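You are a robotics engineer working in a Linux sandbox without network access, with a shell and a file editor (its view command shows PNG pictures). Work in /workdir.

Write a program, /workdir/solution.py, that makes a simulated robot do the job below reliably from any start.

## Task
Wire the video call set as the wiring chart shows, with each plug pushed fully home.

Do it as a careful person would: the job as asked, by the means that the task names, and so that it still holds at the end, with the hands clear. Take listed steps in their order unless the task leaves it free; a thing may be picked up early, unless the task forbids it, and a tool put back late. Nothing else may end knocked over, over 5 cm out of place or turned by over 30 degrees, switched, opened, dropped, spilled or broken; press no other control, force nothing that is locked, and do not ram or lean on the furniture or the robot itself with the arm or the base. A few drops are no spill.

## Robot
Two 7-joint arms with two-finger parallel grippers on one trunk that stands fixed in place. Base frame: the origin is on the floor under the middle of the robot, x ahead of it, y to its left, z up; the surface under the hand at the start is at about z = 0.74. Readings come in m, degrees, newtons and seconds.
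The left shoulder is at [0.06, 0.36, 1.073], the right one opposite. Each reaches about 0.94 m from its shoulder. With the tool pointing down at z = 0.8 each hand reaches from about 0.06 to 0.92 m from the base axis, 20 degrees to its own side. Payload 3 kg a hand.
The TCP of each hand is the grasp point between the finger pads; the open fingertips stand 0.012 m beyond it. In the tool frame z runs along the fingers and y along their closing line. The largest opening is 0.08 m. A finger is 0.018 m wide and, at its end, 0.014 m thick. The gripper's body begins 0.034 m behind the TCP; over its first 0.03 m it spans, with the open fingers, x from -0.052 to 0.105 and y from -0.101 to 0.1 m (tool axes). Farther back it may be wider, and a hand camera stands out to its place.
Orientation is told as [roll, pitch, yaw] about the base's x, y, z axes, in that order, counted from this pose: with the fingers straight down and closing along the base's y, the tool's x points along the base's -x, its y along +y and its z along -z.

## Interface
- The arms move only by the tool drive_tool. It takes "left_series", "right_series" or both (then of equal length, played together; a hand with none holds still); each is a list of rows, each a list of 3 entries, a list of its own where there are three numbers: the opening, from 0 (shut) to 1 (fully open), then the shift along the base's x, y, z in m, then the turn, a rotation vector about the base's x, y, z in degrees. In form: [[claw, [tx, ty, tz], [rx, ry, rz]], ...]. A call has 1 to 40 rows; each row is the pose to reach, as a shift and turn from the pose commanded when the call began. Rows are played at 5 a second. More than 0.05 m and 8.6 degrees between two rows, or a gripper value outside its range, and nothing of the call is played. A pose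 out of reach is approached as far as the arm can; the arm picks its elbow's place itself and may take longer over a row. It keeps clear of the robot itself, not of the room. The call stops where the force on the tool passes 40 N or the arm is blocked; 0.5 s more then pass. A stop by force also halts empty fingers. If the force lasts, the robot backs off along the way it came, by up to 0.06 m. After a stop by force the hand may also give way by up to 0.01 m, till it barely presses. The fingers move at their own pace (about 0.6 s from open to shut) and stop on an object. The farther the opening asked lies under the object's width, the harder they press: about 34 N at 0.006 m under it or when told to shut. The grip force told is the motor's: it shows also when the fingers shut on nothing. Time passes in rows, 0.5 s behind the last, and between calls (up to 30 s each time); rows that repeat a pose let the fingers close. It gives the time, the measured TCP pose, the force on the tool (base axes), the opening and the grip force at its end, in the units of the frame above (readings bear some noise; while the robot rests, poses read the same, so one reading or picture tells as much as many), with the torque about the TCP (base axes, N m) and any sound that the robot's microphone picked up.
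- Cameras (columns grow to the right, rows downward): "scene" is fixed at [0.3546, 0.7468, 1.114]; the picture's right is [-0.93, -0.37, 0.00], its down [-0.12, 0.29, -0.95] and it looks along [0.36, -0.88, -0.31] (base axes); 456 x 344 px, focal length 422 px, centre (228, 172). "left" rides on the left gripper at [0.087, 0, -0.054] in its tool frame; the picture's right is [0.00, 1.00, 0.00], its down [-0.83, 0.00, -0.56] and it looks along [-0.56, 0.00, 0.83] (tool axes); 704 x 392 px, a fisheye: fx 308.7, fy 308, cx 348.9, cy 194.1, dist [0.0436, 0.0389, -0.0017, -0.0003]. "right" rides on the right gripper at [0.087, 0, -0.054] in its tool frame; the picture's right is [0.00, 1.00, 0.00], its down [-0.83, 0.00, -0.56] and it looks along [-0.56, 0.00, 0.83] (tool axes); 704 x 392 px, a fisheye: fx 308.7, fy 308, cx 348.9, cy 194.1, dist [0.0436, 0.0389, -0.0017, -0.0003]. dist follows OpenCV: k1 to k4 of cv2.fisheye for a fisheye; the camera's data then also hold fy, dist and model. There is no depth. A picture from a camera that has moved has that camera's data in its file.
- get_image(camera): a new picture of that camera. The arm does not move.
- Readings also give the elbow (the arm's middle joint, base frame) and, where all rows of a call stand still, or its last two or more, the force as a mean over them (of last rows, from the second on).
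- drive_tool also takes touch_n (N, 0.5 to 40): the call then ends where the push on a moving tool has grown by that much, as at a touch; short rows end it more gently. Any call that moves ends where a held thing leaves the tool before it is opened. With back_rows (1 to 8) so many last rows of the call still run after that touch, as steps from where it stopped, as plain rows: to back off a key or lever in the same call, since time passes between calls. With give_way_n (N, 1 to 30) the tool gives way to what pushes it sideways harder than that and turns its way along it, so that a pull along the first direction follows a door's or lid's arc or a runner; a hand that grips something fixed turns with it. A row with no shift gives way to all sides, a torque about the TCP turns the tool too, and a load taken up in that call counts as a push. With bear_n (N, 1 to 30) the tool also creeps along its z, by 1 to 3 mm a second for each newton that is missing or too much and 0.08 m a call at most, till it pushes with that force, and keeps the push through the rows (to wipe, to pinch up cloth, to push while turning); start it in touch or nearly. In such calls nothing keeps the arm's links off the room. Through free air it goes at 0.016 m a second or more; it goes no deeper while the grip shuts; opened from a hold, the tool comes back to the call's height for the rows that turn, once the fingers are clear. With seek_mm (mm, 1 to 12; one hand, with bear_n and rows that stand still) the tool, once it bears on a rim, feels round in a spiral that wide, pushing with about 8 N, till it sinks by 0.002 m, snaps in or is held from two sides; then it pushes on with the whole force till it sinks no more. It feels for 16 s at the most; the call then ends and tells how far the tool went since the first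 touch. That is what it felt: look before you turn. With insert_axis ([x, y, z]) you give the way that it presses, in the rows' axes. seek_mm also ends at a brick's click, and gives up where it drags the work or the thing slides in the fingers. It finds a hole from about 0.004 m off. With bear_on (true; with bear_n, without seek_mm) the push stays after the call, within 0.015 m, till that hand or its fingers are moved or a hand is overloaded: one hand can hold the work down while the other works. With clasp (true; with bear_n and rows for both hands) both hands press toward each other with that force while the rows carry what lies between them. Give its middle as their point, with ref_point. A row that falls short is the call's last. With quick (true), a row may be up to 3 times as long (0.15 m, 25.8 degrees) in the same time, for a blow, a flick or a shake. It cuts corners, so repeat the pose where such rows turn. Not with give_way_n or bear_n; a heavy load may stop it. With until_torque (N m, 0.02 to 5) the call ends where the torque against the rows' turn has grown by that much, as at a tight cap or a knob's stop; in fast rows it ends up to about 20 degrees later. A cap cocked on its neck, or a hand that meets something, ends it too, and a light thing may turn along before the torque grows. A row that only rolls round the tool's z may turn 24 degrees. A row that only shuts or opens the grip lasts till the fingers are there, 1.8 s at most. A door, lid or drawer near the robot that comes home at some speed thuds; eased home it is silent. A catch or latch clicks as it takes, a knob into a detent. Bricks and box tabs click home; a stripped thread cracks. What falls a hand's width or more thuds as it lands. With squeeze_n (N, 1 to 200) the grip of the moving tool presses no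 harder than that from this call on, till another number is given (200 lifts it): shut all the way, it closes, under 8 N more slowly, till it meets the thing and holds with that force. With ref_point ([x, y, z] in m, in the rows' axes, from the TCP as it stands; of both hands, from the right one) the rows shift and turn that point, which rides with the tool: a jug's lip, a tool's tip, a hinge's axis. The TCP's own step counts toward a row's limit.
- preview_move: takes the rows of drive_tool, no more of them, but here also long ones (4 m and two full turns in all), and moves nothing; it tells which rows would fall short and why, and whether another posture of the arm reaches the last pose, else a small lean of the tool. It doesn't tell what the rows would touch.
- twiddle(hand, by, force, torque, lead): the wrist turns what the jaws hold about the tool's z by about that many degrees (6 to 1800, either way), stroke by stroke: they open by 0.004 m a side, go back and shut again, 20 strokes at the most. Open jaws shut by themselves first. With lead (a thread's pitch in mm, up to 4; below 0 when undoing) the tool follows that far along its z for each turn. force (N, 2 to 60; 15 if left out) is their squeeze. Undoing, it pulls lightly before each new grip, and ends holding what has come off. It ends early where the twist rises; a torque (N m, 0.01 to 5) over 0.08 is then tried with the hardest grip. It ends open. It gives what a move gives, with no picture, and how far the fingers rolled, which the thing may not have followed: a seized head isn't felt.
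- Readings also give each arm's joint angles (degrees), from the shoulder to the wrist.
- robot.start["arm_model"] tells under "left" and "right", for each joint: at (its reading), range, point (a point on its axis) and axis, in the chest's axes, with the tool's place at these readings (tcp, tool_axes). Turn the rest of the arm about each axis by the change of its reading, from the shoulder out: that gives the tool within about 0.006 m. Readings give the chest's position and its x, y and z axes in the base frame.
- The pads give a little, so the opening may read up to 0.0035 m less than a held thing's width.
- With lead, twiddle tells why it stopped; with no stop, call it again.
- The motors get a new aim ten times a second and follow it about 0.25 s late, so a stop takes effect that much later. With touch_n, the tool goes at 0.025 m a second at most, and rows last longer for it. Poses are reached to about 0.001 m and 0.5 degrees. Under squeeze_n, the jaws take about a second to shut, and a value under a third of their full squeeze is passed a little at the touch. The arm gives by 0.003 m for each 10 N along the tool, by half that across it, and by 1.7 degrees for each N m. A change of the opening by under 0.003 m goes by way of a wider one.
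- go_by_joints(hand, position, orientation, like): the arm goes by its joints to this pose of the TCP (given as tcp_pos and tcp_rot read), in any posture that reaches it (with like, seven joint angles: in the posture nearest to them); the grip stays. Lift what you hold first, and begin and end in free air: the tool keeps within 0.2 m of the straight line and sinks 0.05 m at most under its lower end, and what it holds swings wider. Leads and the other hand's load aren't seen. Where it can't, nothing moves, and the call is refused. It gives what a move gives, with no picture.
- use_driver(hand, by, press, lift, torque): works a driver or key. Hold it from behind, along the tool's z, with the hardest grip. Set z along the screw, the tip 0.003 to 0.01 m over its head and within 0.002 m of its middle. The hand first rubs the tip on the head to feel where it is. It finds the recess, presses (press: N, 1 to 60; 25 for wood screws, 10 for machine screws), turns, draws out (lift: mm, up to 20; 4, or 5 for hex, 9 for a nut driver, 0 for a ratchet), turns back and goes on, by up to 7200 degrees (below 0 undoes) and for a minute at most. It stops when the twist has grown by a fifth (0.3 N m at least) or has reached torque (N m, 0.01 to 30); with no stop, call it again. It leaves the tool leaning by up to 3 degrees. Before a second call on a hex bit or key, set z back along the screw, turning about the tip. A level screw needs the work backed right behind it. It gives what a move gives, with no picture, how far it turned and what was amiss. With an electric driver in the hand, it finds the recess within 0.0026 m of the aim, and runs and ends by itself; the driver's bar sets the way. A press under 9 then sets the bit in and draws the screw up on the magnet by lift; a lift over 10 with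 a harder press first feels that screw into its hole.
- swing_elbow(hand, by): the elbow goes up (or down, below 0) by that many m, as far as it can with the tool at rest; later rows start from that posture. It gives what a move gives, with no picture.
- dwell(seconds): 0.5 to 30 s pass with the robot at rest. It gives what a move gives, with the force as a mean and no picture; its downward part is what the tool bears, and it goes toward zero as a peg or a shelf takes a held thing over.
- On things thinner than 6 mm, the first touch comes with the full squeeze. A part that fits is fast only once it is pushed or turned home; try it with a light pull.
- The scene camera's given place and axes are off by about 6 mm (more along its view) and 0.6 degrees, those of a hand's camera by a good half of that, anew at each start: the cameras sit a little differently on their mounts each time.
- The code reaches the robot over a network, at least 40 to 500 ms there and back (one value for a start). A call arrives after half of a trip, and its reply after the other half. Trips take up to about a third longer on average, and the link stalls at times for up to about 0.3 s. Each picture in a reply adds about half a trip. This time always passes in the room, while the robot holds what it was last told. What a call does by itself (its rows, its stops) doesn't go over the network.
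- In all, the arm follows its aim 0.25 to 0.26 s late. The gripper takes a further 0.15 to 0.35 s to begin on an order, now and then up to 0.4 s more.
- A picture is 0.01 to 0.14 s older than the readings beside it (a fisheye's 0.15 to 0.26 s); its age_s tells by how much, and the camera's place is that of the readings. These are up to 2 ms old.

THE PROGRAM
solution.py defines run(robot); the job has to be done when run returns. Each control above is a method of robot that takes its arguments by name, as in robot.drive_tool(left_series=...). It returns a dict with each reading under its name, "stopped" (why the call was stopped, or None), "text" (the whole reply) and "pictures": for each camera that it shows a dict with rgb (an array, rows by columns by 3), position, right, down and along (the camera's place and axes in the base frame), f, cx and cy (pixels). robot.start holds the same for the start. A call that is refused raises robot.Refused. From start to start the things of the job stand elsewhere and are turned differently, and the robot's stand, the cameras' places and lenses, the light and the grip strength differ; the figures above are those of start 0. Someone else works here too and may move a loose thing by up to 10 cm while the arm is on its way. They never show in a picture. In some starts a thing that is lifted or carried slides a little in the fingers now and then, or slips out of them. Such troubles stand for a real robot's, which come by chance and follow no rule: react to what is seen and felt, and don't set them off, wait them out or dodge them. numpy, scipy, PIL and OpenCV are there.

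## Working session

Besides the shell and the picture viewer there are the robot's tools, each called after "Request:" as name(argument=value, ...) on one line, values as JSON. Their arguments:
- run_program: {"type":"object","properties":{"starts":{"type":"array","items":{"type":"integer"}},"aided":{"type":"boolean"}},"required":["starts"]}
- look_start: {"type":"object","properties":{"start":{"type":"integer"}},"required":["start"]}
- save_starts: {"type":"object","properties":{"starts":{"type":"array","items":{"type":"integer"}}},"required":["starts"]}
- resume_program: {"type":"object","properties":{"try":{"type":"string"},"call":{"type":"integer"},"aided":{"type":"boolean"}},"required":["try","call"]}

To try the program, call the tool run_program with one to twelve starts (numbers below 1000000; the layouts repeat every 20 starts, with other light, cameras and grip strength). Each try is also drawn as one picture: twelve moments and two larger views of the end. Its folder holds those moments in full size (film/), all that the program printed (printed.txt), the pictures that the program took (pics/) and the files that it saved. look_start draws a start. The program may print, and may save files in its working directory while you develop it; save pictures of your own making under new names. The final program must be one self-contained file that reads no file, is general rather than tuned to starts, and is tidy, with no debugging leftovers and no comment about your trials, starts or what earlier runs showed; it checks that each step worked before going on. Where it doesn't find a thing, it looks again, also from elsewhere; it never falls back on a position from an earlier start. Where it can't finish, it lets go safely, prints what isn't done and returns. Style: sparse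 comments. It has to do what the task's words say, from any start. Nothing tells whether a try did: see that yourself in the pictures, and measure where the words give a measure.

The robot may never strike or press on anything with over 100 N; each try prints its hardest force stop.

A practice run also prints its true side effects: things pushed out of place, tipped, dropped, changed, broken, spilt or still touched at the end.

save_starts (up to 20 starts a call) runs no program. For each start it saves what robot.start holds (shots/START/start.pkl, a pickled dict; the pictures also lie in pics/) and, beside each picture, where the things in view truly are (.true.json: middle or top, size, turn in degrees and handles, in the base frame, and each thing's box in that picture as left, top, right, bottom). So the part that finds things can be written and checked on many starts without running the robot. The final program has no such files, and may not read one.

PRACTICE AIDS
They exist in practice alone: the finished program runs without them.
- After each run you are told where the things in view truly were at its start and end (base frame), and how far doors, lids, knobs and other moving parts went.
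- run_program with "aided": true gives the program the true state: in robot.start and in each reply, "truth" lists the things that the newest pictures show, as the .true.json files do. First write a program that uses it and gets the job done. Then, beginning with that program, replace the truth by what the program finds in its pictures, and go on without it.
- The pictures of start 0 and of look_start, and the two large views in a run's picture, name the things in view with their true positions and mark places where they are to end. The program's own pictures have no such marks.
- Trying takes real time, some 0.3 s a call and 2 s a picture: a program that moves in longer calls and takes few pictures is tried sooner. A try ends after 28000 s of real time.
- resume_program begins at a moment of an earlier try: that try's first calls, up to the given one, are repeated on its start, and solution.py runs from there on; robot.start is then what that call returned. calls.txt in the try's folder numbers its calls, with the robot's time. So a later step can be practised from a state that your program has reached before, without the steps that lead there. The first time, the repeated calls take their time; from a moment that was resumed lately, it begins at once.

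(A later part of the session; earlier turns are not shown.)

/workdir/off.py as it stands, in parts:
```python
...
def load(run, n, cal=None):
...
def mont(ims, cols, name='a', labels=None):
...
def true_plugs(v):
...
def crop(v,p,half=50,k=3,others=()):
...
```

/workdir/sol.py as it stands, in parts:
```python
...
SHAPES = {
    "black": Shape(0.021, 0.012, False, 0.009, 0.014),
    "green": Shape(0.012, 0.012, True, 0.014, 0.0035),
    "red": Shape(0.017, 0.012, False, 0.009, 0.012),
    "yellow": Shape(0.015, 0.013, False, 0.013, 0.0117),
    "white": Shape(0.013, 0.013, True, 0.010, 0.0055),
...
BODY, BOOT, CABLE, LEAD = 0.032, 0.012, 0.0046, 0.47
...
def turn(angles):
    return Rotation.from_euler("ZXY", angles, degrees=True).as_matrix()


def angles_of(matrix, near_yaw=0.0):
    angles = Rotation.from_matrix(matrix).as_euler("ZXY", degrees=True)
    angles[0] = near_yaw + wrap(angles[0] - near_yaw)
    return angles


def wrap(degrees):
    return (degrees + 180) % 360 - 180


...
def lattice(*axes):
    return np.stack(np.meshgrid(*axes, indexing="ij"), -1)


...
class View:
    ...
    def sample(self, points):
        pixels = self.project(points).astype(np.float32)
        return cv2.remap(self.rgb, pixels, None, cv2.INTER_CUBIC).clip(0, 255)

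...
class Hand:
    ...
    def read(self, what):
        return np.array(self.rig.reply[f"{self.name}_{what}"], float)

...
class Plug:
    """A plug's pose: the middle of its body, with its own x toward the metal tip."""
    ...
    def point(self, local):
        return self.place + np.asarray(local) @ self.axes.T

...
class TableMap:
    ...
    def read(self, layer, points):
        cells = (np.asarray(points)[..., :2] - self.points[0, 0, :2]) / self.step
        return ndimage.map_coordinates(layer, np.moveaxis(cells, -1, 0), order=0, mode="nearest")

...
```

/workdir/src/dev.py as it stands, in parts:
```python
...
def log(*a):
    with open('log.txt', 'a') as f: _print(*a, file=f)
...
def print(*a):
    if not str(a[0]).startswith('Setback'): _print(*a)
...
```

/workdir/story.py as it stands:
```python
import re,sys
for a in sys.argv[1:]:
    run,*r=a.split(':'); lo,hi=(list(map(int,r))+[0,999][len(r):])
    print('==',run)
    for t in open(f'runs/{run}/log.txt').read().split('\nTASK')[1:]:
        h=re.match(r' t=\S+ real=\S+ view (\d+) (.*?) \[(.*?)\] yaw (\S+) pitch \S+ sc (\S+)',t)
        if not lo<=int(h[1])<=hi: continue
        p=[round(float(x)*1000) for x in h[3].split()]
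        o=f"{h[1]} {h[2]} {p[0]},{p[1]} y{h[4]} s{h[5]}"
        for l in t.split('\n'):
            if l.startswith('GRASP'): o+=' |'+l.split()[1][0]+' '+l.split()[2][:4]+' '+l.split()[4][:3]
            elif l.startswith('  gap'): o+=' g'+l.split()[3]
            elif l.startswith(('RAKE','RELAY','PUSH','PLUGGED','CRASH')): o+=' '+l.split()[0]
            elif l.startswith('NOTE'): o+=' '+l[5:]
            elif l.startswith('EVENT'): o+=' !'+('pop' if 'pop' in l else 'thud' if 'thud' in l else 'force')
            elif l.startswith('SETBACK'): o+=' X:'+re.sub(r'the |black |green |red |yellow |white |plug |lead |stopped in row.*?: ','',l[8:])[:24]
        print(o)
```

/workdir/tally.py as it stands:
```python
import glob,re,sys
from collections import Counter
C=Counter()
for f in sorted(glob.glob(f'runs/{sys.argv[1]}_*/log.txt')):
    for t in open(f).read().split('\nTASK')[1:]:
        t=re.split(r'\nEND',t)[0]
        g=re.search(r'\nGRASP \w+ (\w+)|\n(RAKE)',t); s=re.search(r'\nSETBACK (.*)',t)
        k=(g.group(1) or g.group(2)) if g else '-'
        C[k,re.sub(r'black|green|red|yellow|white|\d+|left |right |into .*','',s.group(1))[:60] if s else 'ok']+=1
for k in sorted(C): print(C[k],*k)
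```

```bash
cd /workdir && cat > cr.py <<'E'
from off import *
import sys
ims=[];lab=[]
for a in sys.argv[1:]:
    run,ns=a.split(':')
    for n in map(int,ns.split(',')):
        c,gp,ga,pp,pa,doubt,vs=pickle.load(open(f'runs/{run}/fit{n:03d}.pkl','rb'))
        v=load(run,n); p=Plug(c,pp,pa); k=1.6 if np.linalg.norm(v.eye-pp)<.14 else 2.4
        ims.append(crop(v,p,int(110/k),k,[Plug(c,gp,ga)] if len(vs)==1 else [])[0]); lab.append(f'{run[9:]}/{n}')
mont(ims,6,labels=lab)
E
for i in 0 1 2 3 4 5 6 7 8 9 10 11; do grep -E "^  fit|^SETB|^GRASP" runs/011_start$i/log.txt | grep -B1 "slid in" | grep fit | sed -E "s/^/$i/; s/  +/ /g; s/\[-0.[0-9 .-]+\] yaw/yaw/" | cut -c1-150; done
grep -E "^  fit|^  gap" runs/011_start10/log.txt | grep -A1 -E "fit \[(92|132|137|167), [0-9]+, " | sed -E 's/  +/ /g' | cut -c1-170; python3 cr.py 011_start10:93,133,138,168,192 011_start5:144,158,194 011_start10:119,120,121 011_start5:48,49,50,51 011_start11:136,137,138
```

```text
3 fit [41] black yaw 2 pitch -10.5 sc 1.02 moved [-2.5 -0.4 15.3] [ 0.3 -2.8 -17.8] TRUEERR [-1.3 0.5 13.1] yaw 2 tilt 79
3 fit [52] black yaw 6 pitch -4.8 sc 1.00 moved [-4.5 -0.3 15. ] [ 2.8 -8.8 -16.2] TRUEERR [-1.8 0.5 13.5] yaw 6 tilt 74
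3 fit [78] black yaw 2 pitch -30.5 sc 1.21 moved [-3.4 -0.4 6.2] [ 0.8 -1.3 -41.2] TRUEERR [-2. -0.2 5.9] yaw 2 tilt 83
3 fit [89] black yaw -0 pitch -29.8 sc 1.22 moved [-0.1 -1.1 12.4] [ 2.3 4.3 -41.8] TRUEERR [ 2.4 -0.6 11.1] yaw -2 tilt 78
3 fit [150] black yaw 3 pitch -16.4 sc 0.95 moved [ 2.5 -0.5 7.6] [ 0.4 -4.7 -25. ] TRUEERR [ 2.7 -0. 6.2] yaw 1 tilt 78
6 fit [51] black yaw 1 pitch -15.7 sc 1.08 moved [-4.1 -0. 9.1] [ 5.5 9.8 -27.7] TRUEERR [-1.7 0.4 9.4] yaw -0 tilt 79
6 fit [154] black yaw -0 pitch 33.4 sc -0.06 moved [4.5 0. 7.5] [-0. 1. 22.9] TRUEERR [25.8 57.8 25.2] yaw 17 tilt 92
6 fit [174] white yaw 0 pitch 36.7 sc 0.66 moved [0.5 0. 0.2] [-0.2 0.1 0.2] TRUEERR [0.5 0.2 1.2] yaw -49 tilt 51
8 fit [91] yellow yaw 0 pitch 13.0 sc 0.26 moved [ 3.4 -0.1 -1.5] [ 0.4 -0.9 0.5] TRUEERR [ 2.9 0.1 -3. ] yaw -1 tilt 78
9 fit [53] black yaw -0 pitch -16.4 sc 1.12 moved [-2.9 -0.8 7.8] [ 1.2 4.9 -27.2] TRUEERR [-2.3 -0.5 6.6] yaw -0 tilt 81
9 fit [59] black yaw 3 pitch -28.5 sc 1.12 moved [ 0.2 -0.1 4.6] [ 2.1 -1. -40.9] TRUEERR [ 1.6 -0.3 0.7] yaw 2 tilt 78
10 fit [52] red yaw -1 pitch 11.4 sc 0.57 moved [ 1.1 0.3 -1.5] [-0.9 -1.8 -2.4] TRUEERR [-0.4 0.5 -2. ] yaw -1 tilt 72
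10 fit [58] black yaw 1 pitch -13.3 sc 0.98 moved [1. 0.4 3.5] [ 0.2 -3.3 -24.7] TRUEERR [3. 0.1 2. ] yaw 1 tilt 78
10 fit [157] black yaw 1 pitch -4.2 sc 0.78 moved [-1.1 -0.1 -2.6] [ 0.9 0.1 -3.2] TRUEERR [ 2.6 0.6 -0.5] yaw 1 tilt 85
 fit [92, 91, 93] red [-0.1423 -0.184 0.006 ] yaw 2 pitch 3.7 sc 0.51 moved [ 0.2 -0.2 -0.3] [ 1.1 -0.6 -0.9] TRUEERR [ 2.5 1.4 -3.5] yaw -88 tilt 84
 fit [97, 96] red [-0.0889 0.1051 0.0052] yaw 140 pitch 3.3 sc 0.91 moved [ 1.2 0.8 -0.8] [-2.7 -0.9 3.3] TRUEERR [ 0. -0.9 -0.3] yaw -1 tilt 90
--
 fit [132, 131, 133] black [-0.1127 0.107 0.0085] yaw 5 pitch -0.9 sc 0.94 moved [-0.2 -0.1 0.1] [-0. 10.1 -1.7] TRUEERR [ 0.2 0.5 -0.2] yaw 0 tilt 90
 fit [137, 136] black [-0.1126 0.1074 0.009 ] yaw 6 pitch 1.1 sc 0.97 moved [-1.1 0.9 3. ] [5.7 0.2 1.1] TRUEERR [0.3 0.8 0.4] yaw -0 tilt 90
 fit [137, 136, 138] black [-0.1128 0.1072 0.0087] yaw 6 pitch 0.1 sc 0.94 moved [-0.1 -0.2 -0.3] [ 0.1 9.1 -1.1] TRUEERR [0.2 0.6 0.1] yaw -0 tilt 90
 gap black body 1.5 force 25.6
--
 fit [167, 166, 168] black [-0.1596 0.1543 0.0088] yaw 20 pitch -0.6 sc 0.92 moved [-0.2 0.2 0.8] [-0. 7.9 -1.7] TRUEERR [0.5 0.2 0.1] yaw -1 tilt 90
 fit [172, 171] black [-0.1587 0.154 0.0069] yaw 21 pitch 1.0 sc 0.96 moved [-0.9 -0.2 0.9] [-2. 5.7 1. ] TRUEERR [ 0.3 -0. -1.7] yaw -0 tilt 90
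```

View /workdir/v/a.png

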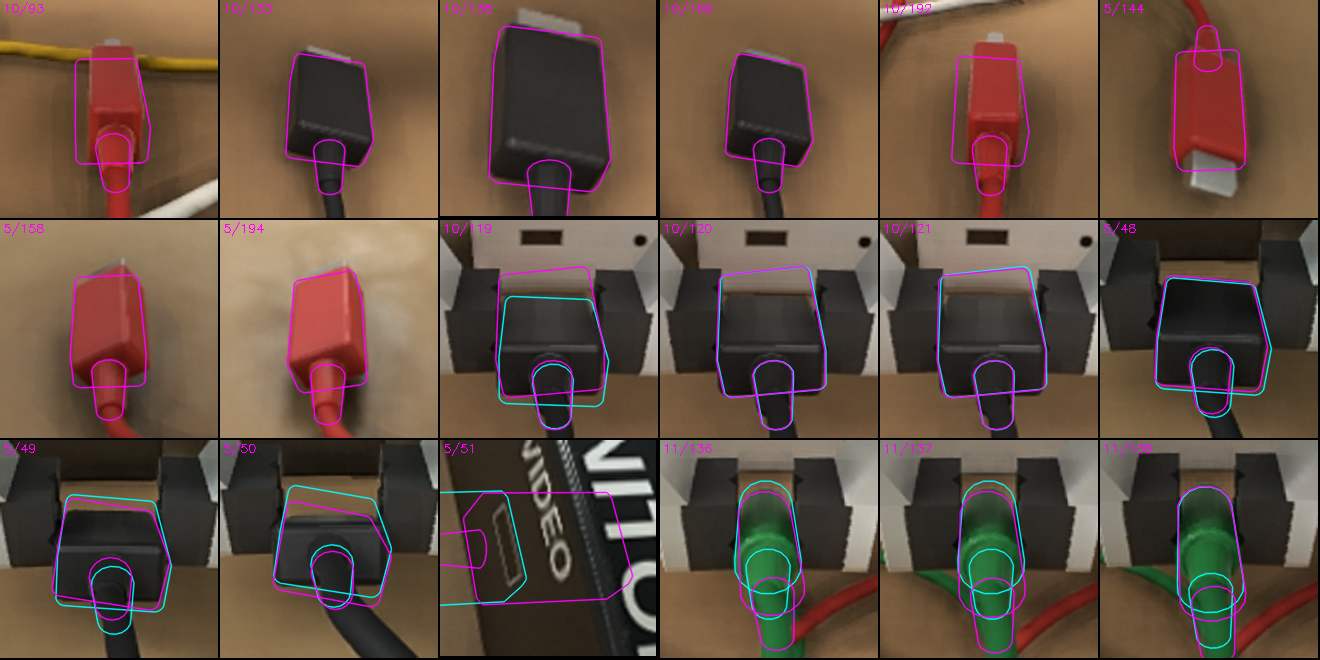

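```bash
cd /workdir
cat > e6.py <<'E'
from off import *
import sys,re
data=[]
for f in sorted(glob.glob('runs/011_*/fit*.pkl')):
    c,gp,ga,pp,pa,doubt,vs=pickle.load(open(f,'rb'))
    if .0006<doubt[1]<.0011:
        run=f.split('/')[1]; prev=pickle.load(open(f'runs/{run}/fit{vs[0]-1:03d}.pkl','rb'))
        v=load(run,vs[0]); T=[(p,y,t) for k,p,y,t in true_plugs(v) if k==c]
        if not T: continue
        p,y,t=min(T,key=lambda a:np.linalg.norm(a[0]-gp)); A=turn([wrap(2*y)/2,0,90-t['tilt']])
        data.append((run,vs[0],len(prev[6])==3,c,p+A[:,0]*(BOOT-SHAPES[c].tip)/2,A,gp,ga,p,t))
pickle.dump(data,open('inhand.pkl','wb'))
print(data[0][-1])
E=[]
for run,n,first,c,qp,qa,gp,ga,p,t in data:
    g=Plug(c,gp,ga); mid=g.point([(g.shape.tip-BOOT)/2,0,0]); e=np.r_[(p-mid)@ga*1e3,90-t['tilt']-angles_of(ga)[2]]
    if first:
        E.append(e)
        if (abs(e)>[2,1.2,1.8,4.5]).any(): print(run[9:],n,c,e.round(1),'roll',angles_of(ga)[1].round())
E=np.array(E); print(len(E),np.median(E,0),np.percentile(abs(E),80,axis=0))
E
python3 e6.py
```

```text
{'name': 'red plug', 'centre': [0.703, -0.145, 0.782], 'size': [0.017, 0.012, 0.053], 'yaw': -91.0, 'tilt': 72, 'foot_top_z': [0.768, 0.795]}
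1 93 black [-2.7  1.1  1.  -4.8] roll -1.0
10 144 white [-1.1 -0.2 -2.  -2.7] roll -0.0
11 72 white [-0.1  0.3 -1.3 -5.5] roll 0.0
11 125 yellow [1.5 0.  0.  7.4] roll 4.0
2 72 black [-1.7 -0.5  2.3  1. ] roll -1.0
2 92 black [-0.3 -0.1  2.   0.1] roll -3.0
2 98 red [1.6 0.1 2.7 1.3] roll 1.0
3 41 black [ 0.5 -0.4  2.   3.8] roll -2.0
3 52 black [ 0.  -0.5  1.7  4.8] roll -1.0
3 105 black [ 1.   0.4 -3.3 -6. ] roll 2.0
3 161 black [0.1 0.5 2.3 4.5] roll 2.0
5 104 yellow [ 3.3 -0.1  1.3  0.4] roll -1.0
6 154 black [-16.5 -56.8 -23.  -12.5] roll -2.0
7 50 white [-0.2 -0.3 -2.  -3.2] roll -0.0
7 112 red [ 1.9 -0.1 -4.2 -9.5] roll 1.0
8 122 red [ 1.2 -0.6 -1.  -8.8] roll -0.0
9 59 black [-0.8  0.1  2.6 -0.5] roll -0.0
9 70 black [-0.4 -0.1  2.3 -0.5] roll -2.0
9 81 black [-2.   0.   2.6 -0.8] roll 3.0
9 87 yellow [ 0.9 -0.1  1.8  0.2] roll 0.0
141 [ 0.241   0.018  -0.0354 -0.0594] [1.1181 0.4227 1.3758 2.804 ]
```

```bash
cd /workdir
cat > anch.py <<'E'
from off import *
import sys,re
ims=[];lab=[];res=.0024; out=[]
for i in range(12):
    run=f'011_start{i}'; L=open(f'runs/{run}/log.txt').read()
    k=[m.end() for m in re.finditer('PLUGGED',L)][4]; n=int(re.search(r'TASK .*? view (\d+)',L[k:])[1])-1
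    out.append((run,n,re.findall('PLUGGED (.*)',L)[:5]))
    ims.append(np.hstack([load(run,k).sample(lattice(np.arange(.03,-.34,-res),ys,[.004])[:,:,0]) for k,ys in ((n,np.arange(.52,0,-res)),(n+1,np.arange(0,-.54,-res)))])); lab.append(f'{run} {n}')
mont(ims,3,labels=lab); pickle.dump(out,open('anch.pkl','wb'))
E
python3 anch.py; grep -h -B2 -A1 "^EVENT.*limit" runs/011_*/log.txt | cut -c1-190 | sed -E 's/  +/ /g; s/J \[[^]]*\]//'
```

```text
 . 299.8 l [-0.1452 0.2164 0.0406] [-64.4 0. 0.1] err [-0.8 0.3 -0.2] F [0.2, 0.2, -0.3] gap 0.0132  
 . 301.9 l [-0.1441 0.2164 0.0125] [-64.4 0. 0.1] err [ 0.3 0.3 -0.3] F [-0.6, 0.4, 1.8] gap 0.0132  {'touch_n': 4} 
EVENT 303.2 None stopped in row 1 (left hand): the force on the tool passed its limit at 40 N (the readings are from after the 
 . 303.2 l [-0.1441 0.2161 0.0125] [-64.5 -0.1 0. ] err [ 0.2 -0.1 -0.2] F [-1.7, -0.5, 2.6] gap 0.0069  NOTOK stopped in row 1 (left hand): the force o
--
 . 168.7 r [-0.0163 -0.0439 0.0544] [ -0.2 0.1 -23.8] err [ 0.7 1.1 -0.6] F [0.6, -1.1, 0.0] gap 0.0045  
 . 171.3 r [-0.0181 -0.0447 0.0267] [ -0.1 0.1 -23.7] err [-1.1 0.3 10.2] F [-0.5, 0.3, -0.3] gap 0.0045  {'touch_n': 3} NOTOK stopped in row 9 (right han
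EVENT 173.1 None stopped in row 6 (right hand): the force on the tool passed its limit at 40 N (the readings are from after the
 . 173.1 r [-0.037 -0.0465 0.026 ] [ 0.3 0.3 -24.4] err [55. -1.6 -0.7] F [-0.7, 0.8, 2.4] gap 0.0044  {'bear_n': 4} NOTOK stopped in row 6 (right hand)
--
 fit [35, 34, 36] green [-0.0388 -0.0487 0.0058] yaw -65 pitch -0.7 sc 0.93 moved [-0. 0.5 -0.7] [-0.7 -1.4 -1.5] TRUEERR [-0.2 0. -0.3] yaw -0 tilt 90
 . 201.0 r [-0.0406 -0.0468 0.0446] [-65.1 4.8 -0.1] err [ 0.4 -0.4 -0.3] F [-0.9, -0.4, 0.3] gap 0.0213  
EVENT 203.1 None stopped in row 7 (right hand): the force on the tool passed its limit at 40 N (the readings are from after the
 . 203.1 r [-0.0426 -0.047 0.0161] [-65.1 4.8 -0.1] err [-1.6 -0.6 -0.8] F [1.0, 0.3, 0.8] gap 0.0213  {'touch_n': 4} NOTOK stopped in row 7 (right hand)
```

View /workdir/v/a.png

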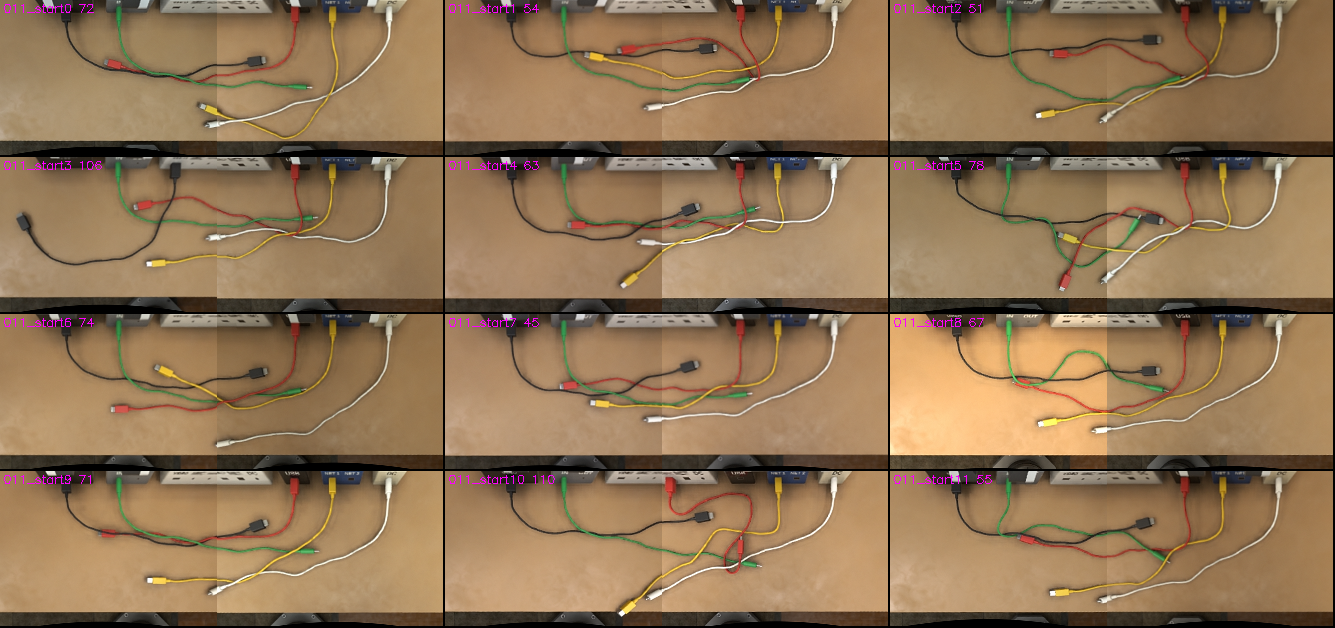

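```bash
cd /workdir && ls && wc -l src/*.py && cat build.sh
```

```text
__pycache__
anch.pkl
anch.py
brief.sh
build.sh
cr.py
e1.py
e2.py
e3.py
e4.py
e5.py
e6.py
fits.py
gr.py
head0.py
head1.py
inhand.pkl
l1.py
l2.py
l3.py
last.py
lib0.py
mock.py
mont.py
off.py
origins.json
pics
runs
shots
sol.py
sol_v1.py
sol_v2.py
solution.py
src
src_v1
start0
story.py
surv.py
t1.py
t2.py
t3.py
t4.py
t5.py
t6.py
tally.py
v
  339 src/a_base.py
  157 src/b_calib.py
  243 src/c_sight.py
   77 src/d_grasp.py
   83 src/dev.py
  328 src/e_job.py
 1227 total
#!/bin/bash
# build.sh [dev|final] [runfile]
cd /workdir
if [ "$1" = final ]; then cat src/[a-z]_*.py > solution.py; else cat src/[a-z]_*.py src/dev.py $2 > solution.py; fi
cat src/[a-z]_*.py > sol.py
python3 -m py_compile solution.py && wc -l solution.py
```

```bash
cd /workdir && cat src/a_base.py src/b_calib.py
```

```text
"""Wire the video call set as its wiring chart shows.

Work is done in the bench frame: origin on the table under the hub's middle socket,
x into the devices, y to the left, z up. Angles of a hand are (yaw, roll, pitch) in degrees.
"""
from collections import Counter, namedtuple
from functools import cached_property, lru_cache
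from itertools import product

import cv2
import numpy as np
from scipy import ndimage
from scipy.optimize import least_squares, minimize
from scipy.spatial.transform import Rotation

# Lead: its socket on the hub, its socket on the other device.
CHART = {
    "black": ("hub VIDEO", "monitor VIDEO"),
    "green": ("hub SOUND", "speakerphone IN"),
    "red": ("hub USB 2", "camera USB"),
    "yellow": ("hub NET", "router NET 1"),
    "white": ("hub DC", "power DC"),
}
COLOURS = list(CHART)

Socket = namedtuple("Socket", "y width height round shade")
SOCKETS = {
    "monitor VIDEO": Socket(0.357, 0.0150, 0.0055, False, 0.15),
    "speakerphone IN": Socket(0.239, 0.0044, 0.0044, True, 0.45),
    "speakerphone OUT": Socket(0.195, 0.0044, 0.0044, True, 0.45),
    "hub VIDEO": Socket(0.110, 0.0150, 0.0055, False, 1.0),
    "hub MIC": Socket(0.072, 0.0044, 0.0044, True, 1.0),
    "hub SOUND": Socket(0.036, 0.0044, 0.0044, True, 1.0),
    "hub USB 1": Socket(0.0, 0.0130, 0.0055, False, 1.0),
    "hub USB 2": Socket(-0.036, 0.0130, 0.0055, False, 1.0),
    "hub NET": Socket(-0.072, 0.0127, 0.0090, False, 1.0),
    "hub DC": Socket(-0.108, 0.0064, 0.0064, True, 1.0),
    "camera USB": Socket(-0.193, 0.0130, 0.0055, False, 0.15),
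    "router NET 1": Socket(-0.277, 0.0127, 0.0090, False, 0.3),
    "router NET 2": Socket(-0.319, 0.0127, 0.0090, False, 0.3),
    "power DC": Socket(-0.403, 0.0064, 0.0064, True, 0.9),
}
SOCKET_Z = 0.026
TABLE_Z = 0.74

# Solids behind the front faces as (least x, least y, greatest y, height).
OBSTACLES = np.array([
    (0.0, -0.433, 0.422, 0.052),      # cases
    (0.022, -0.220, -0.166, 0.125),   # conference camera's head
    (0.052, 0.245, 0.470, 0.240),     # screen
    (0.060, -0.335, -0.260, 0.175),   # aerials
    (0.110, -0.400, 0.400, 0.320),    # chart
])

Shape = namedtuple("Shape", "width height round tip tip_width")
SHAPES = {
    "black": Shape(0.021, 0.012, False, 0.009, 0.014),
    "green": Shape(0.012, 0.012, True, 0.014, 0.0035),
    "red": Shape(0.017, 0.012, False, 0.009, 0.012),
    "yellow": Shape(0.015, 0.013, False, 0.013, 0.0117),
    "white": Shape(0.013, 0.013, True, 0.010, 0.0055),
}
BODY, BOOT, CABLE, LEAD = 0.032, 0.012, 0.0046, 0.47

OPENING = 0.08
TOOL_DOWN = np.diag([-1.0, 1.0, -1.0])
CAMERA_PLACE = np.array([0.087, 0.0, -0.054])
CAMERA_AXES = np.array([[0, 1, 0], [-0.8268, 0, -0.5625], [-0.5625, 0, 0.8268]])


class Setback(Exception):
    """A step did not work and has to be planned anew."""


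def turn(angles):
    return Rotation.from_euler("ZXY", angles, degrees=True).as_matrix()


def angles_of(matrix, near_yaw=0.0):
    angles = Rotation.from_matrix(matrix).as_euler("ZXY", degrees=True)
    angles[0] = near_yaw + wrap(angles[0] - near_yaw)
    return angles


def wrap(degrees):
    return (degrees + 180) % 360 - 180


def heading(yaw):
    return np.array([np.cos(np.radians(yaw)), np.sin(np.radians(yaw)), 0.0])


def at_height(point, z):
    return np.array([point[0], point[1], z])


def lattice(*axes):
    return np.stack(np.meshgrid(*axes, indexing="ij"), -1)


def span(half, step):
    count = int(round(half / step))
    return np.arange(-count, count + 1) * step


def clearance(place, angles, opening):
    """The gap between a hand in this pose and the devices."""
    parts = [lattice([-0.009, 0.009], [-opening / 2 - thick, opening / 2 + thick], [z])
             for thick, z in ((0.014, -0.012), (0.026, 0.022), (0.032, 0.034))]
    parts += [lattice([-0.018, 0.018], span(0.1, 0.005), [0.034]),
              lattice([-0.03, 0.03], span(0.1, 0.025), [0.07]),
              lattice([0.052], span(0.04, 0.02), [0.042, 0.082]),
              lattice([-0.115, -0.09, -0.06], [-0.03, 0.03], [0.046, 0.09]),
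              lattice([-0.05, 0.0, 0.05], span(0.05, 0.025), [0.12, 0.2, 0.28])]
    x, y, z = (place + np.concatenate([part.reshape(-1, 3) for part in parts]) @ turn(angles).T).T[..., None]
    front, right, left, top = OBSTACLES.T
    return np.max([front - x, right - y, y - left, z - top], axis=0).min()


class Bench:
    """Where the devices, their sockets and the table's edges are."""

    def __init__(self):
        self.origin = np.array([0.0, 0.0, TABLE_Z])
        self.yaw = 0.0
        self.sockets = {name: np.array([0.0, s.y, SOCKET_Z]) for name, s in SOCKETS.items()}
        self.front, self.left, self.right = -np.inf, np.inf, -np.inf

    @property
    def axes(self):
        return turn([self.yaw, 0, 0])

    def holds(self, points, margin):
        x, y = points[..., 0], points[..., 1]
        return (x > self.front + margin) & (y < self.left - margin) & (y > self.right + margin)


class View:
    """A hand camera's picture with the tool's pose at that time."""

    def __init__(self, hand, picture):
        self.hand, self.bench = hand, hand.bench
        self.rgb = picture["rgb"].astype(np.float32)
        self.focal = np.array([picture["f"], picture["fy"]])
        self.centre = np.array([picture["cx"], picture["cy"]])
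        self.bend = np.r_[np.asarray(picture["dist"])[::-1], 1.0]
        self.tool = hand.base_pose()
        self.place()

    def place(self):
        bench, mount = self.bench, self.hand.mount
        self.tcp = (self.tool[0] - bench.origin) @ bench.axes
        self.turn = bench.axes.T @ self.tool[1]
        axes = CAMERA_AXES @ (self.turn @ TOOL_DOWN).T
        self.eye = self.tcp + self.turn @ TOOL_DOWN @ CAMERA_PLACE + mount[:3] @ axes
        self.axes = Rotation.from_rotvec(mount[3:]).as_matrix() @ axes

    def project(self, points):
        local = (np.asarray(points) - self.eye) @ self.axes.T
        radius = np.hypot(local[..., 0], local[..., 1]) + 1e-12
        angle = np.arctan2(radius, local[..., 2])
        scale = angle * np.polyval(self.bend, angle ** 2) / radius
        return self.centre + self.focal * local[..., :2] * scale[..., None]

    def on_table(self, pixels):
        flat = (np.asarray(pixels, float) - self.centre) / self.focal
        bent = angle = np.linalg.norm(flat, axis=-1, keepdims=True) + 1e-12
        for _ in range(10):
            angle = bent / np.polyval(self.bend, angle ** 2)
        rays = np.concatenate([flat * np.sin(angle) / bent, np.cos(angle)], -1) @ self.axes
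        return self.eye - rays * self.eye[2] / np.minimum(rays[..., 2:], -1e-3)

    @cached_property
    def scores(self):
        return colour_scores(self)

    def sample(self, points):
        pixels = self.project(points).astype(np.float32)
        return cv2.remap(self.rgb, pixels, None, cv2.INTER_CUBIC).clip(0, 255)

    def shows(self, points, margin=0.002):
        """Which points lie in the picture and are not behind the hand's own fingers."""
        pixels = self.project(points)
        size = np.array(self.rgb.shape[1::-1])
        seen = ((pixels > 4) & (pixels < size - 5)).all(-1)
        seen &= np.linalg.norm(pixels - self.centre, axis=-1) < 0.49 * size[0]
        tool = self.turn @ TOOL_DOWN
        eye = (self.eye - self.tcp) @ tool
        rays = (np.asarray(points) - self.eye) @ tool
        for x in (0.0095, 0.003, -0.003, -0.0095):
            share = (x - eye[0]) / np.minimum(rays[..., 0], -1e-6)
            out = abs(eye[1] + share * rays[..., 1]) - self.tool[2] / 2
            z = eye[2] + share * rays[..., 2]
            thick = np.interp(z, [-0.022, -0.005], [0.027, 0.015]) + margin
            finger = (out > -margin) & (out < thick) & (z < 0.012 + margin)
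            seen &= (share > 1) | ~(finger | (z < -0.03))
        return seen


class Hand:
    """One arm, moved in the bench frame."""

    def __init__(self, rig, name, side):
        self.rig, self.bench, self.name, self.side = rig, rig.bench, name, side
        self.shoulder = np.add(rig.reply["chest position"], rig.reply["arm_model"][name]["point"][0])
        self.mount = np.zeros(6)
        self.opening = OPENING
        self.yaw = 0.0
        self.aim = self.base_pose()[:2]

    def read(self, what):
        return np.array(self.rig.reply[f"{self.name}_{what}"], float)

    def base_pose(self):
        matrix = Rotation.from_euler("xyz", self.read("tcp_rot"), degrees=True).as_matrix()
        return self.read("tcp_pos"), matrix, self.gap

    @property
    def gap(self):
        return float(self.read("finger_gap"))

    @property
    def place(self):
        return (self.read("tcp_pos") - self.bench.origin) @ self.bench.axes

    @property
    def angles(self):
        return angles_of(self.bench.axes.T @ self.base_pose()[1], self.yaw)

    def path(self, waypoints, step, twist=7.5):
        """Base-frame poses, one a row, from the commanded pose through the waypoints."""
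        axes = self.bench.axes
        last = np.r_[(self.aim[0] - self.bench.origin) @ axes, angles_of(axes.T @ self.aim[1], self.yaw)]
        poses = []
        for place, angles in waypoints:
            change = np.r_[place, angles] - last
            count = max(np.linalg.norm(change[:3]) / step, abs(change[3:]).sum() / twist, 1)
            for share in np.linspace(0, 1, int(np.ceil(count)) + 1)[1:]:
                pose = last + share * change
                poses.append((self.bench.origin + axes @ pose[:3], axes @ turn(pose[3:]), pose[3]))
            last = last + change
        return poses

    def rows(self, poses):
        claw = float(np.clip(self.opening / OPENING, 0, 1))
        return [[claw, (place - self.aim[0]).tolist(),
                 Rotation.from_matrix(matrix @ self.aim[1].T).as_rotvec(degrees=True).tolist()]
                for place, matrix, _ in poses]

    def follow(self, poses, interrupted):
        """Keep track of the commanded pose after a call; tell whether its end was reached."""
        place, matrix, _ = self.base_pose()
        misses = [np.linalg.norm(place - p) + 0.1 * np.linalg.norm(matrix - m) for p, m, _ in poses]
        self.yaw = poses[int(np.argmin(misses))][2]
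        goal, goal_matrix, _ = poses[-1]
        share = 1.0 if interrupted or misses[-1] > 0.006 else 0.4
        error = Rotation.from_matrix(matrix @ goal_matrix.T).as_rotvec()
        self.aim = (goal + share * (place - goal), Rotation.from_rotvec(share * error).as_matrix() @ goal_matrix)
        return misses[-1] < 0.012

    def reaches(self, *waypoints):
        rows = self.rows(self.path(waypoints, 0.2, 45))
        return "short" not in self.rig.robot.preview_move(**{self.name + "_series": rows})["text"]

    def move(self, *waypoints, **options):
        return self.rig.drive({self: waypoints}, **options)

    def route(self, place, angles, height):
        """Waypoints up, across and down, as far back from the devices as the hand needs."""
        start, tilt = self.place, self.angles
        first, last = (at_height(point, max(point[2], height)) for point in (start, place))
        for back in (0.0, -0.07, -0.11, -0.16):
            ends = [np.r_[min(point[0], back), point[1:], turned] for point, turned in ((first, tilt), (last, angles))]
            if all(clearance(pose[:3], pose[3:], OPENING) > 0.015 for pose in np.linspace(*ends, 25)):
                break
        points = [np.r_[start, tilt], np.r_[first, tilt], *ends, np.r_[last, angles], np.r_[place, angles]]
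        kept = [new for old, new in zip(points, points[1:]) if not np.allclose(old, new)] or points[-1:]
        return [(pose[:3], pose[3:]) for pose in kept for _ in range(2)][:-1]

    def travel(self, place, angles, height=0.09, **options):
        if not self.move(*self.route(place, angles, height), **options):
            raise Setback(self.rig.reply["stopped"] or f"the {self.name} hand fell short")

    def raise_elbow(self):
        for _ in range(3):
            if abs(self.read("joint angles")[2]) > 20:
                self.rig.note(self.rig.robot.swing_elbow(hand=self.name, by=0.2))

    def settle(self, place, angles, within=0.0006):
        for _ in range(3):
            if abs(self.place - place).max() < within:
                break
            self.move((place, angles))

    def grip(self, opening):
        self.opening = opening
        self.rig.play({self: [(*self.aim, self.yaw)] * 3})

    def press(self):
        """Feel the held plug into the socket ahead and push till it goes no farther."""
        way = self.bench.axes[:, 0].tolist()
        self.rig.play({self: [(*self.aim, self.yaw)] * 11}, insert_axis=way, bear_n=18, seek_mm=4)

    def look(self):
        return View(self, self.rig.robot.get_image(camera=self.name)["pictures"][self.name])


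class Rig:
    """The robot's two hands and its latest readings."""

    def __init__(self, robot):
        self.robot, self.reply = robot, robot.start
        self.bench = Bench()
        self.heard = Counter()
        self.left, self.right = self.hands = Hand(self, "left", 1), Hand(self, "right", -1)

    def other(self, hand):
        return self.right if hand is self.left else self.left

    def note(self, reply):
        self.reply = reply
        for sound in ("snap", "pop"):
            self.heard[sound] += str(reply.get("heard", "")).count(sound)

    def play(self, paths, **options):
        series = {hand.name + "_series": hand.rows(poses) for hand, poses in paths.items()}
        self.note(self.robot.drive_tool(**series, **options))
        stopped = bool(self.reply["stopped"])
        reached = [hand.follow(poses, stopped or "bear_n" in options) for hand, poses in paths.items()]
        return all(reached) and not stopped

    def drive(self, waypoints, step=0.04, **options):
        """Move hands through their waypoints; tell whether they got to the end."""
        paths = {hand: hand.path(points, step) for hand, points in waypoints.items()}
        count = max(map(len, paths.values())) + 1
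        paths = {hand: poses + poses[-1:] * (count - len(poses)) for hand, poses in paths.items()}
        size = int(np.ceil(count / np.ceil(count / 22)))
        return all(self.play({hand: poses[i:i + size] for hand, poses in paths.items()}, **options)
                   for i in range(0, count, size))


def router_foot(view):
    """The middle of the blue router's lower front edge, if it is in view."""
    red, green, blue = np.moveaxis(cv2.GaussianBlur(view.rgb, (0, 0), 1), -1, 0)
    labels, count = ndimage.label((blue > 1.15 * red + 4) & (blue > 1.2 * green + 2))
    sizes = np.bincount(labels.ravel())[1:]
    for label in np.argsort(-sizes)[:min(count, 4)]:
        points = view.on_table(np.argwhere(labels == label + 1)[:, ::-1])
        near = np.percentile(points[:, 0], 1)
        edge = points[points[:, 0] < near + 0.015, 1]
        if sizes[label] > 300 and 0.4 < near < 1.0 and 0.06 < np.ptp(edge) < 0.13:
            return np.array([near, (edge.min() + edge.max()) / 2, 0.0])
    return None


def socket_pattern(socket, points):
    y, z = points[..., 1], points[..., 2]
    outside = np.maximum(abs(y) - socket.width / 2, abs(z) - socket.height / 2)
    if socket.round:
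        outside = np.hypot(y, z) - socket.width / 2
    shade = np.interp(outside, [-0.0001, 0.0001, 0.0006, 0.0008], [0.1, 0.5, 0.5, socket.shade])
    return shade.astype(np.float32)


def face_patch(half_y, half_z, step):
    return lattice([0.0], span(half_y, step), span(half_z, step))[0]


def align_with_hub(view, bench):
    """Shift and turn the bench frame onto the hub's row of sockets."""
    strip = face_patch(0.125, 0.008, 0.001)
    pattern = np.min([socket_pattern(s, strip - [0, s.y, 0])
                      for name, s in SOCKETS.items() if name.startswith("hub")], axis=0)
    pattern = cv2.GaussianBlur(pattern, (0, 0), 1.0)
    patch = face_patch(0.19, 0.028, 0.001)
    best = (0.6, None, None)
    for yaw in span(10, 2):
        for depth in np.arange(-0.13, 0.04, 0.003):
            points = patch @ turn([yaw, 0, 0]).T + [depth, 0, SOCKET_Z]
            scores = cv2.matchTemplate(view.sample(points).mean(2), pattern, cv2.TM_CCOEFF_NORMED)
            i, j = np.unravel_index(scores.argmax(), scores.shape)
            if scores[i, j] > best[0]:
                best = (scores[i, j], yaw, points[i + len(pattern) // 2, j + pattern.shape[1] // 2])
    if best[1] is None:
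        return False
    bench.origin = bench.origin + bench.axes @ (best[2] - [0, 0, SOCKET_Z])
    bench.yaw += best[1]
    return True


def socket_pixel(view, name, place, reach):
    """Where the socket shows in the view, searched within reach of its supposed place."""
    sight = place - view.eye
    distance = np.linalg.norm(sight)
    if distance > 0.3 or sight[0] < 0.55 * distance or not view.shows(place, 0.005):
        return None
    socket, step = SOCKETS[name], 0.0002
    half = np.array([socket.width, socket.height]) / 2 + 0.003
    pattern = cv2.GaussianBlur(socket_pattern(socket, face_patch(*half, step)), (0, 0), 2)
    image = view.sample(place + face_patch(*(half + reach), step)).mean(2)
    scores = cv2.matchTemplate(image, pattern, cv2.TM_CCOEFF_NORMED)
    peak = np.array(np.unravel_index(scores.argmax(), scores.shape))
    shift = (peak - (np.array(scores.shape) - 1) / 2) * step
    if scores.max() < 0.65 or abs(shift).max() > reach - 2 * step:
        return None
    return view.project(place + np.r_[0.0, shift])


def adjust(rig, views, reach):
    """Fit both camera mounts, the bench frame and each device's place to the sockets seen."""
    bench = rig.bench
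    devices = sorted({name.split()[0] for name in SOCKETS} - {"hub"})
    sightings = []
    for view in views:
        view.place()
        found = {name: socket_pixel(view, name, place, reach) for name, place in bench.sockets.items()}
        found = {name: pixel for name, pixel in found.items() if pixel is not None}
        if found:
            sightings.append((view, found))

    def misfit(x):
        rig.left.mount, rig.right.mount = x[:6].copy(), x[6:12].copy()
        bench.origin, bench.yaw = x[12:15].copy(), np.degrees(x[15])
        shifts = dict(zip(devices, x[16:].reshape(-1, 2)), hub=(0, 0))
        for name, socket in SOCKETS.items():
            dx, dy = shifts[name.split()[0]]
            bench.sockets[name] = np.array([dx, socket.y + dy, SOCKET_Z])
        errors = []
        for view, found in sightings:
            view.place()
            errors.append((view.project([bench.sockets[n] for n in found]) - list(found.values())).ravel())
        return np.concatenate(errors + [x[:12] * 25, x[16:] * 300])

    start = np.r_[rig.left.mount, rig.right.mount, bench.origin, np.radians(bench.yaw), np.zeros(2 * len(devices))]
    fit = least_squares(misfit, start, loss="soft_l1", f_scale=0.4, x_scale=0.001, max_nfev=60)
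    error = np.median(abs(misfit(fit.x)))
    return error, Counter(name for _, found in sightings for name in found)


def find_devices(rig):
    views = [View(hand, rig.robot.start["pictures"][hand.name]) for hand in rig.hands[::-1]]
    for x, y in ((0.52, 0.25), (0.62, 0.35), (0.42, 0.35), (0.52, 0.45), (None, None)):
        for view in views:
            foot = router_foot(view)
            if foot is not None:
                middle = (SOCKETS["router NET 1"].y + SOCKETS["router NET 2"].y) / 2
                rig.bench.origin = rig.bench.origin + foot - [0, middle, 0]
                return
        if x is None:
            raise Setback("the devices were not found")
        rig.drive({hand: [([x, hand.side * y, 0.36], [0, 0, 0])] for hand in rig.hands})
        views = [hand.look() for hand in rig.hands[::-1]]


def rest_pose(hand):
    return [-0.2, hand.side * 0.45, 0.28], [0, 0, 0]


def calibrate(rig):
    """Find the sockets and, from several views of them, how the cameras sit on the hands."""
    find_devices(rig)
    views = []
    for hand in rig.hands:
        side = hand.side
        rig.drive({rig.other(hand): [rest_pose(rig.other(hand))],
                   hand: [([-0.19, side * 0.15, 0.2], [0, 0, -15])]})
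        for x, y in ((-0.14, 0.03), (-0.17, 0.08), (-0.17, -0.03)):
            hand.move(([x, side * y, 0.11], [0, 0, -32]))
            view = hand.look()
            if views or align_with_hub(view, rig.bench):
                views.append(view)
                break
        else:
            raise Setback("the hub's sockets were not found")
        poses = [([-0.11, -0.04 * side, 0.11], [28 * side, -15 * side, -27]),
                 ([-0.08, 0.03 * side, 0.17], [0, 0, -8]),
                 ([-0.07, 0.04 * side, 0.11], [0, 0, -42]),
                 ([-0.11, 0.08 * side, 0.11], [-35 * side, 15 * side, -27]),
                 ([-0.08, 0.24 * side, 0.10], [0, 0, -32]),
                 ([-0.08, 0.35 * side, 0.10], [0, 0, -32])]
        for pose in poses:
            hand.move(pose)
            views.append(hand.look())
    adjust(rig, views, 0.012)
    for shift in (0.03, -0.03, None):
        error, counts = adjust(rig, views, 0.004)
        missing = [name for pair in CHART.values() for name in pair if not counts[name]]
        if not missing and error < 0.8:
            return
        if shift is None:
            raise Setback("the sockets could not be measured")
        for name in missing:
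            hand = rig.left if SOCKETS[name].y > 0 else rig.right
            hand.move(([-0.07, SOCKETS[name].y + shift, 0.08], [0, 0, -32]))
            views.append(hand.look())
        adjust(rig, views, 0.012)
```

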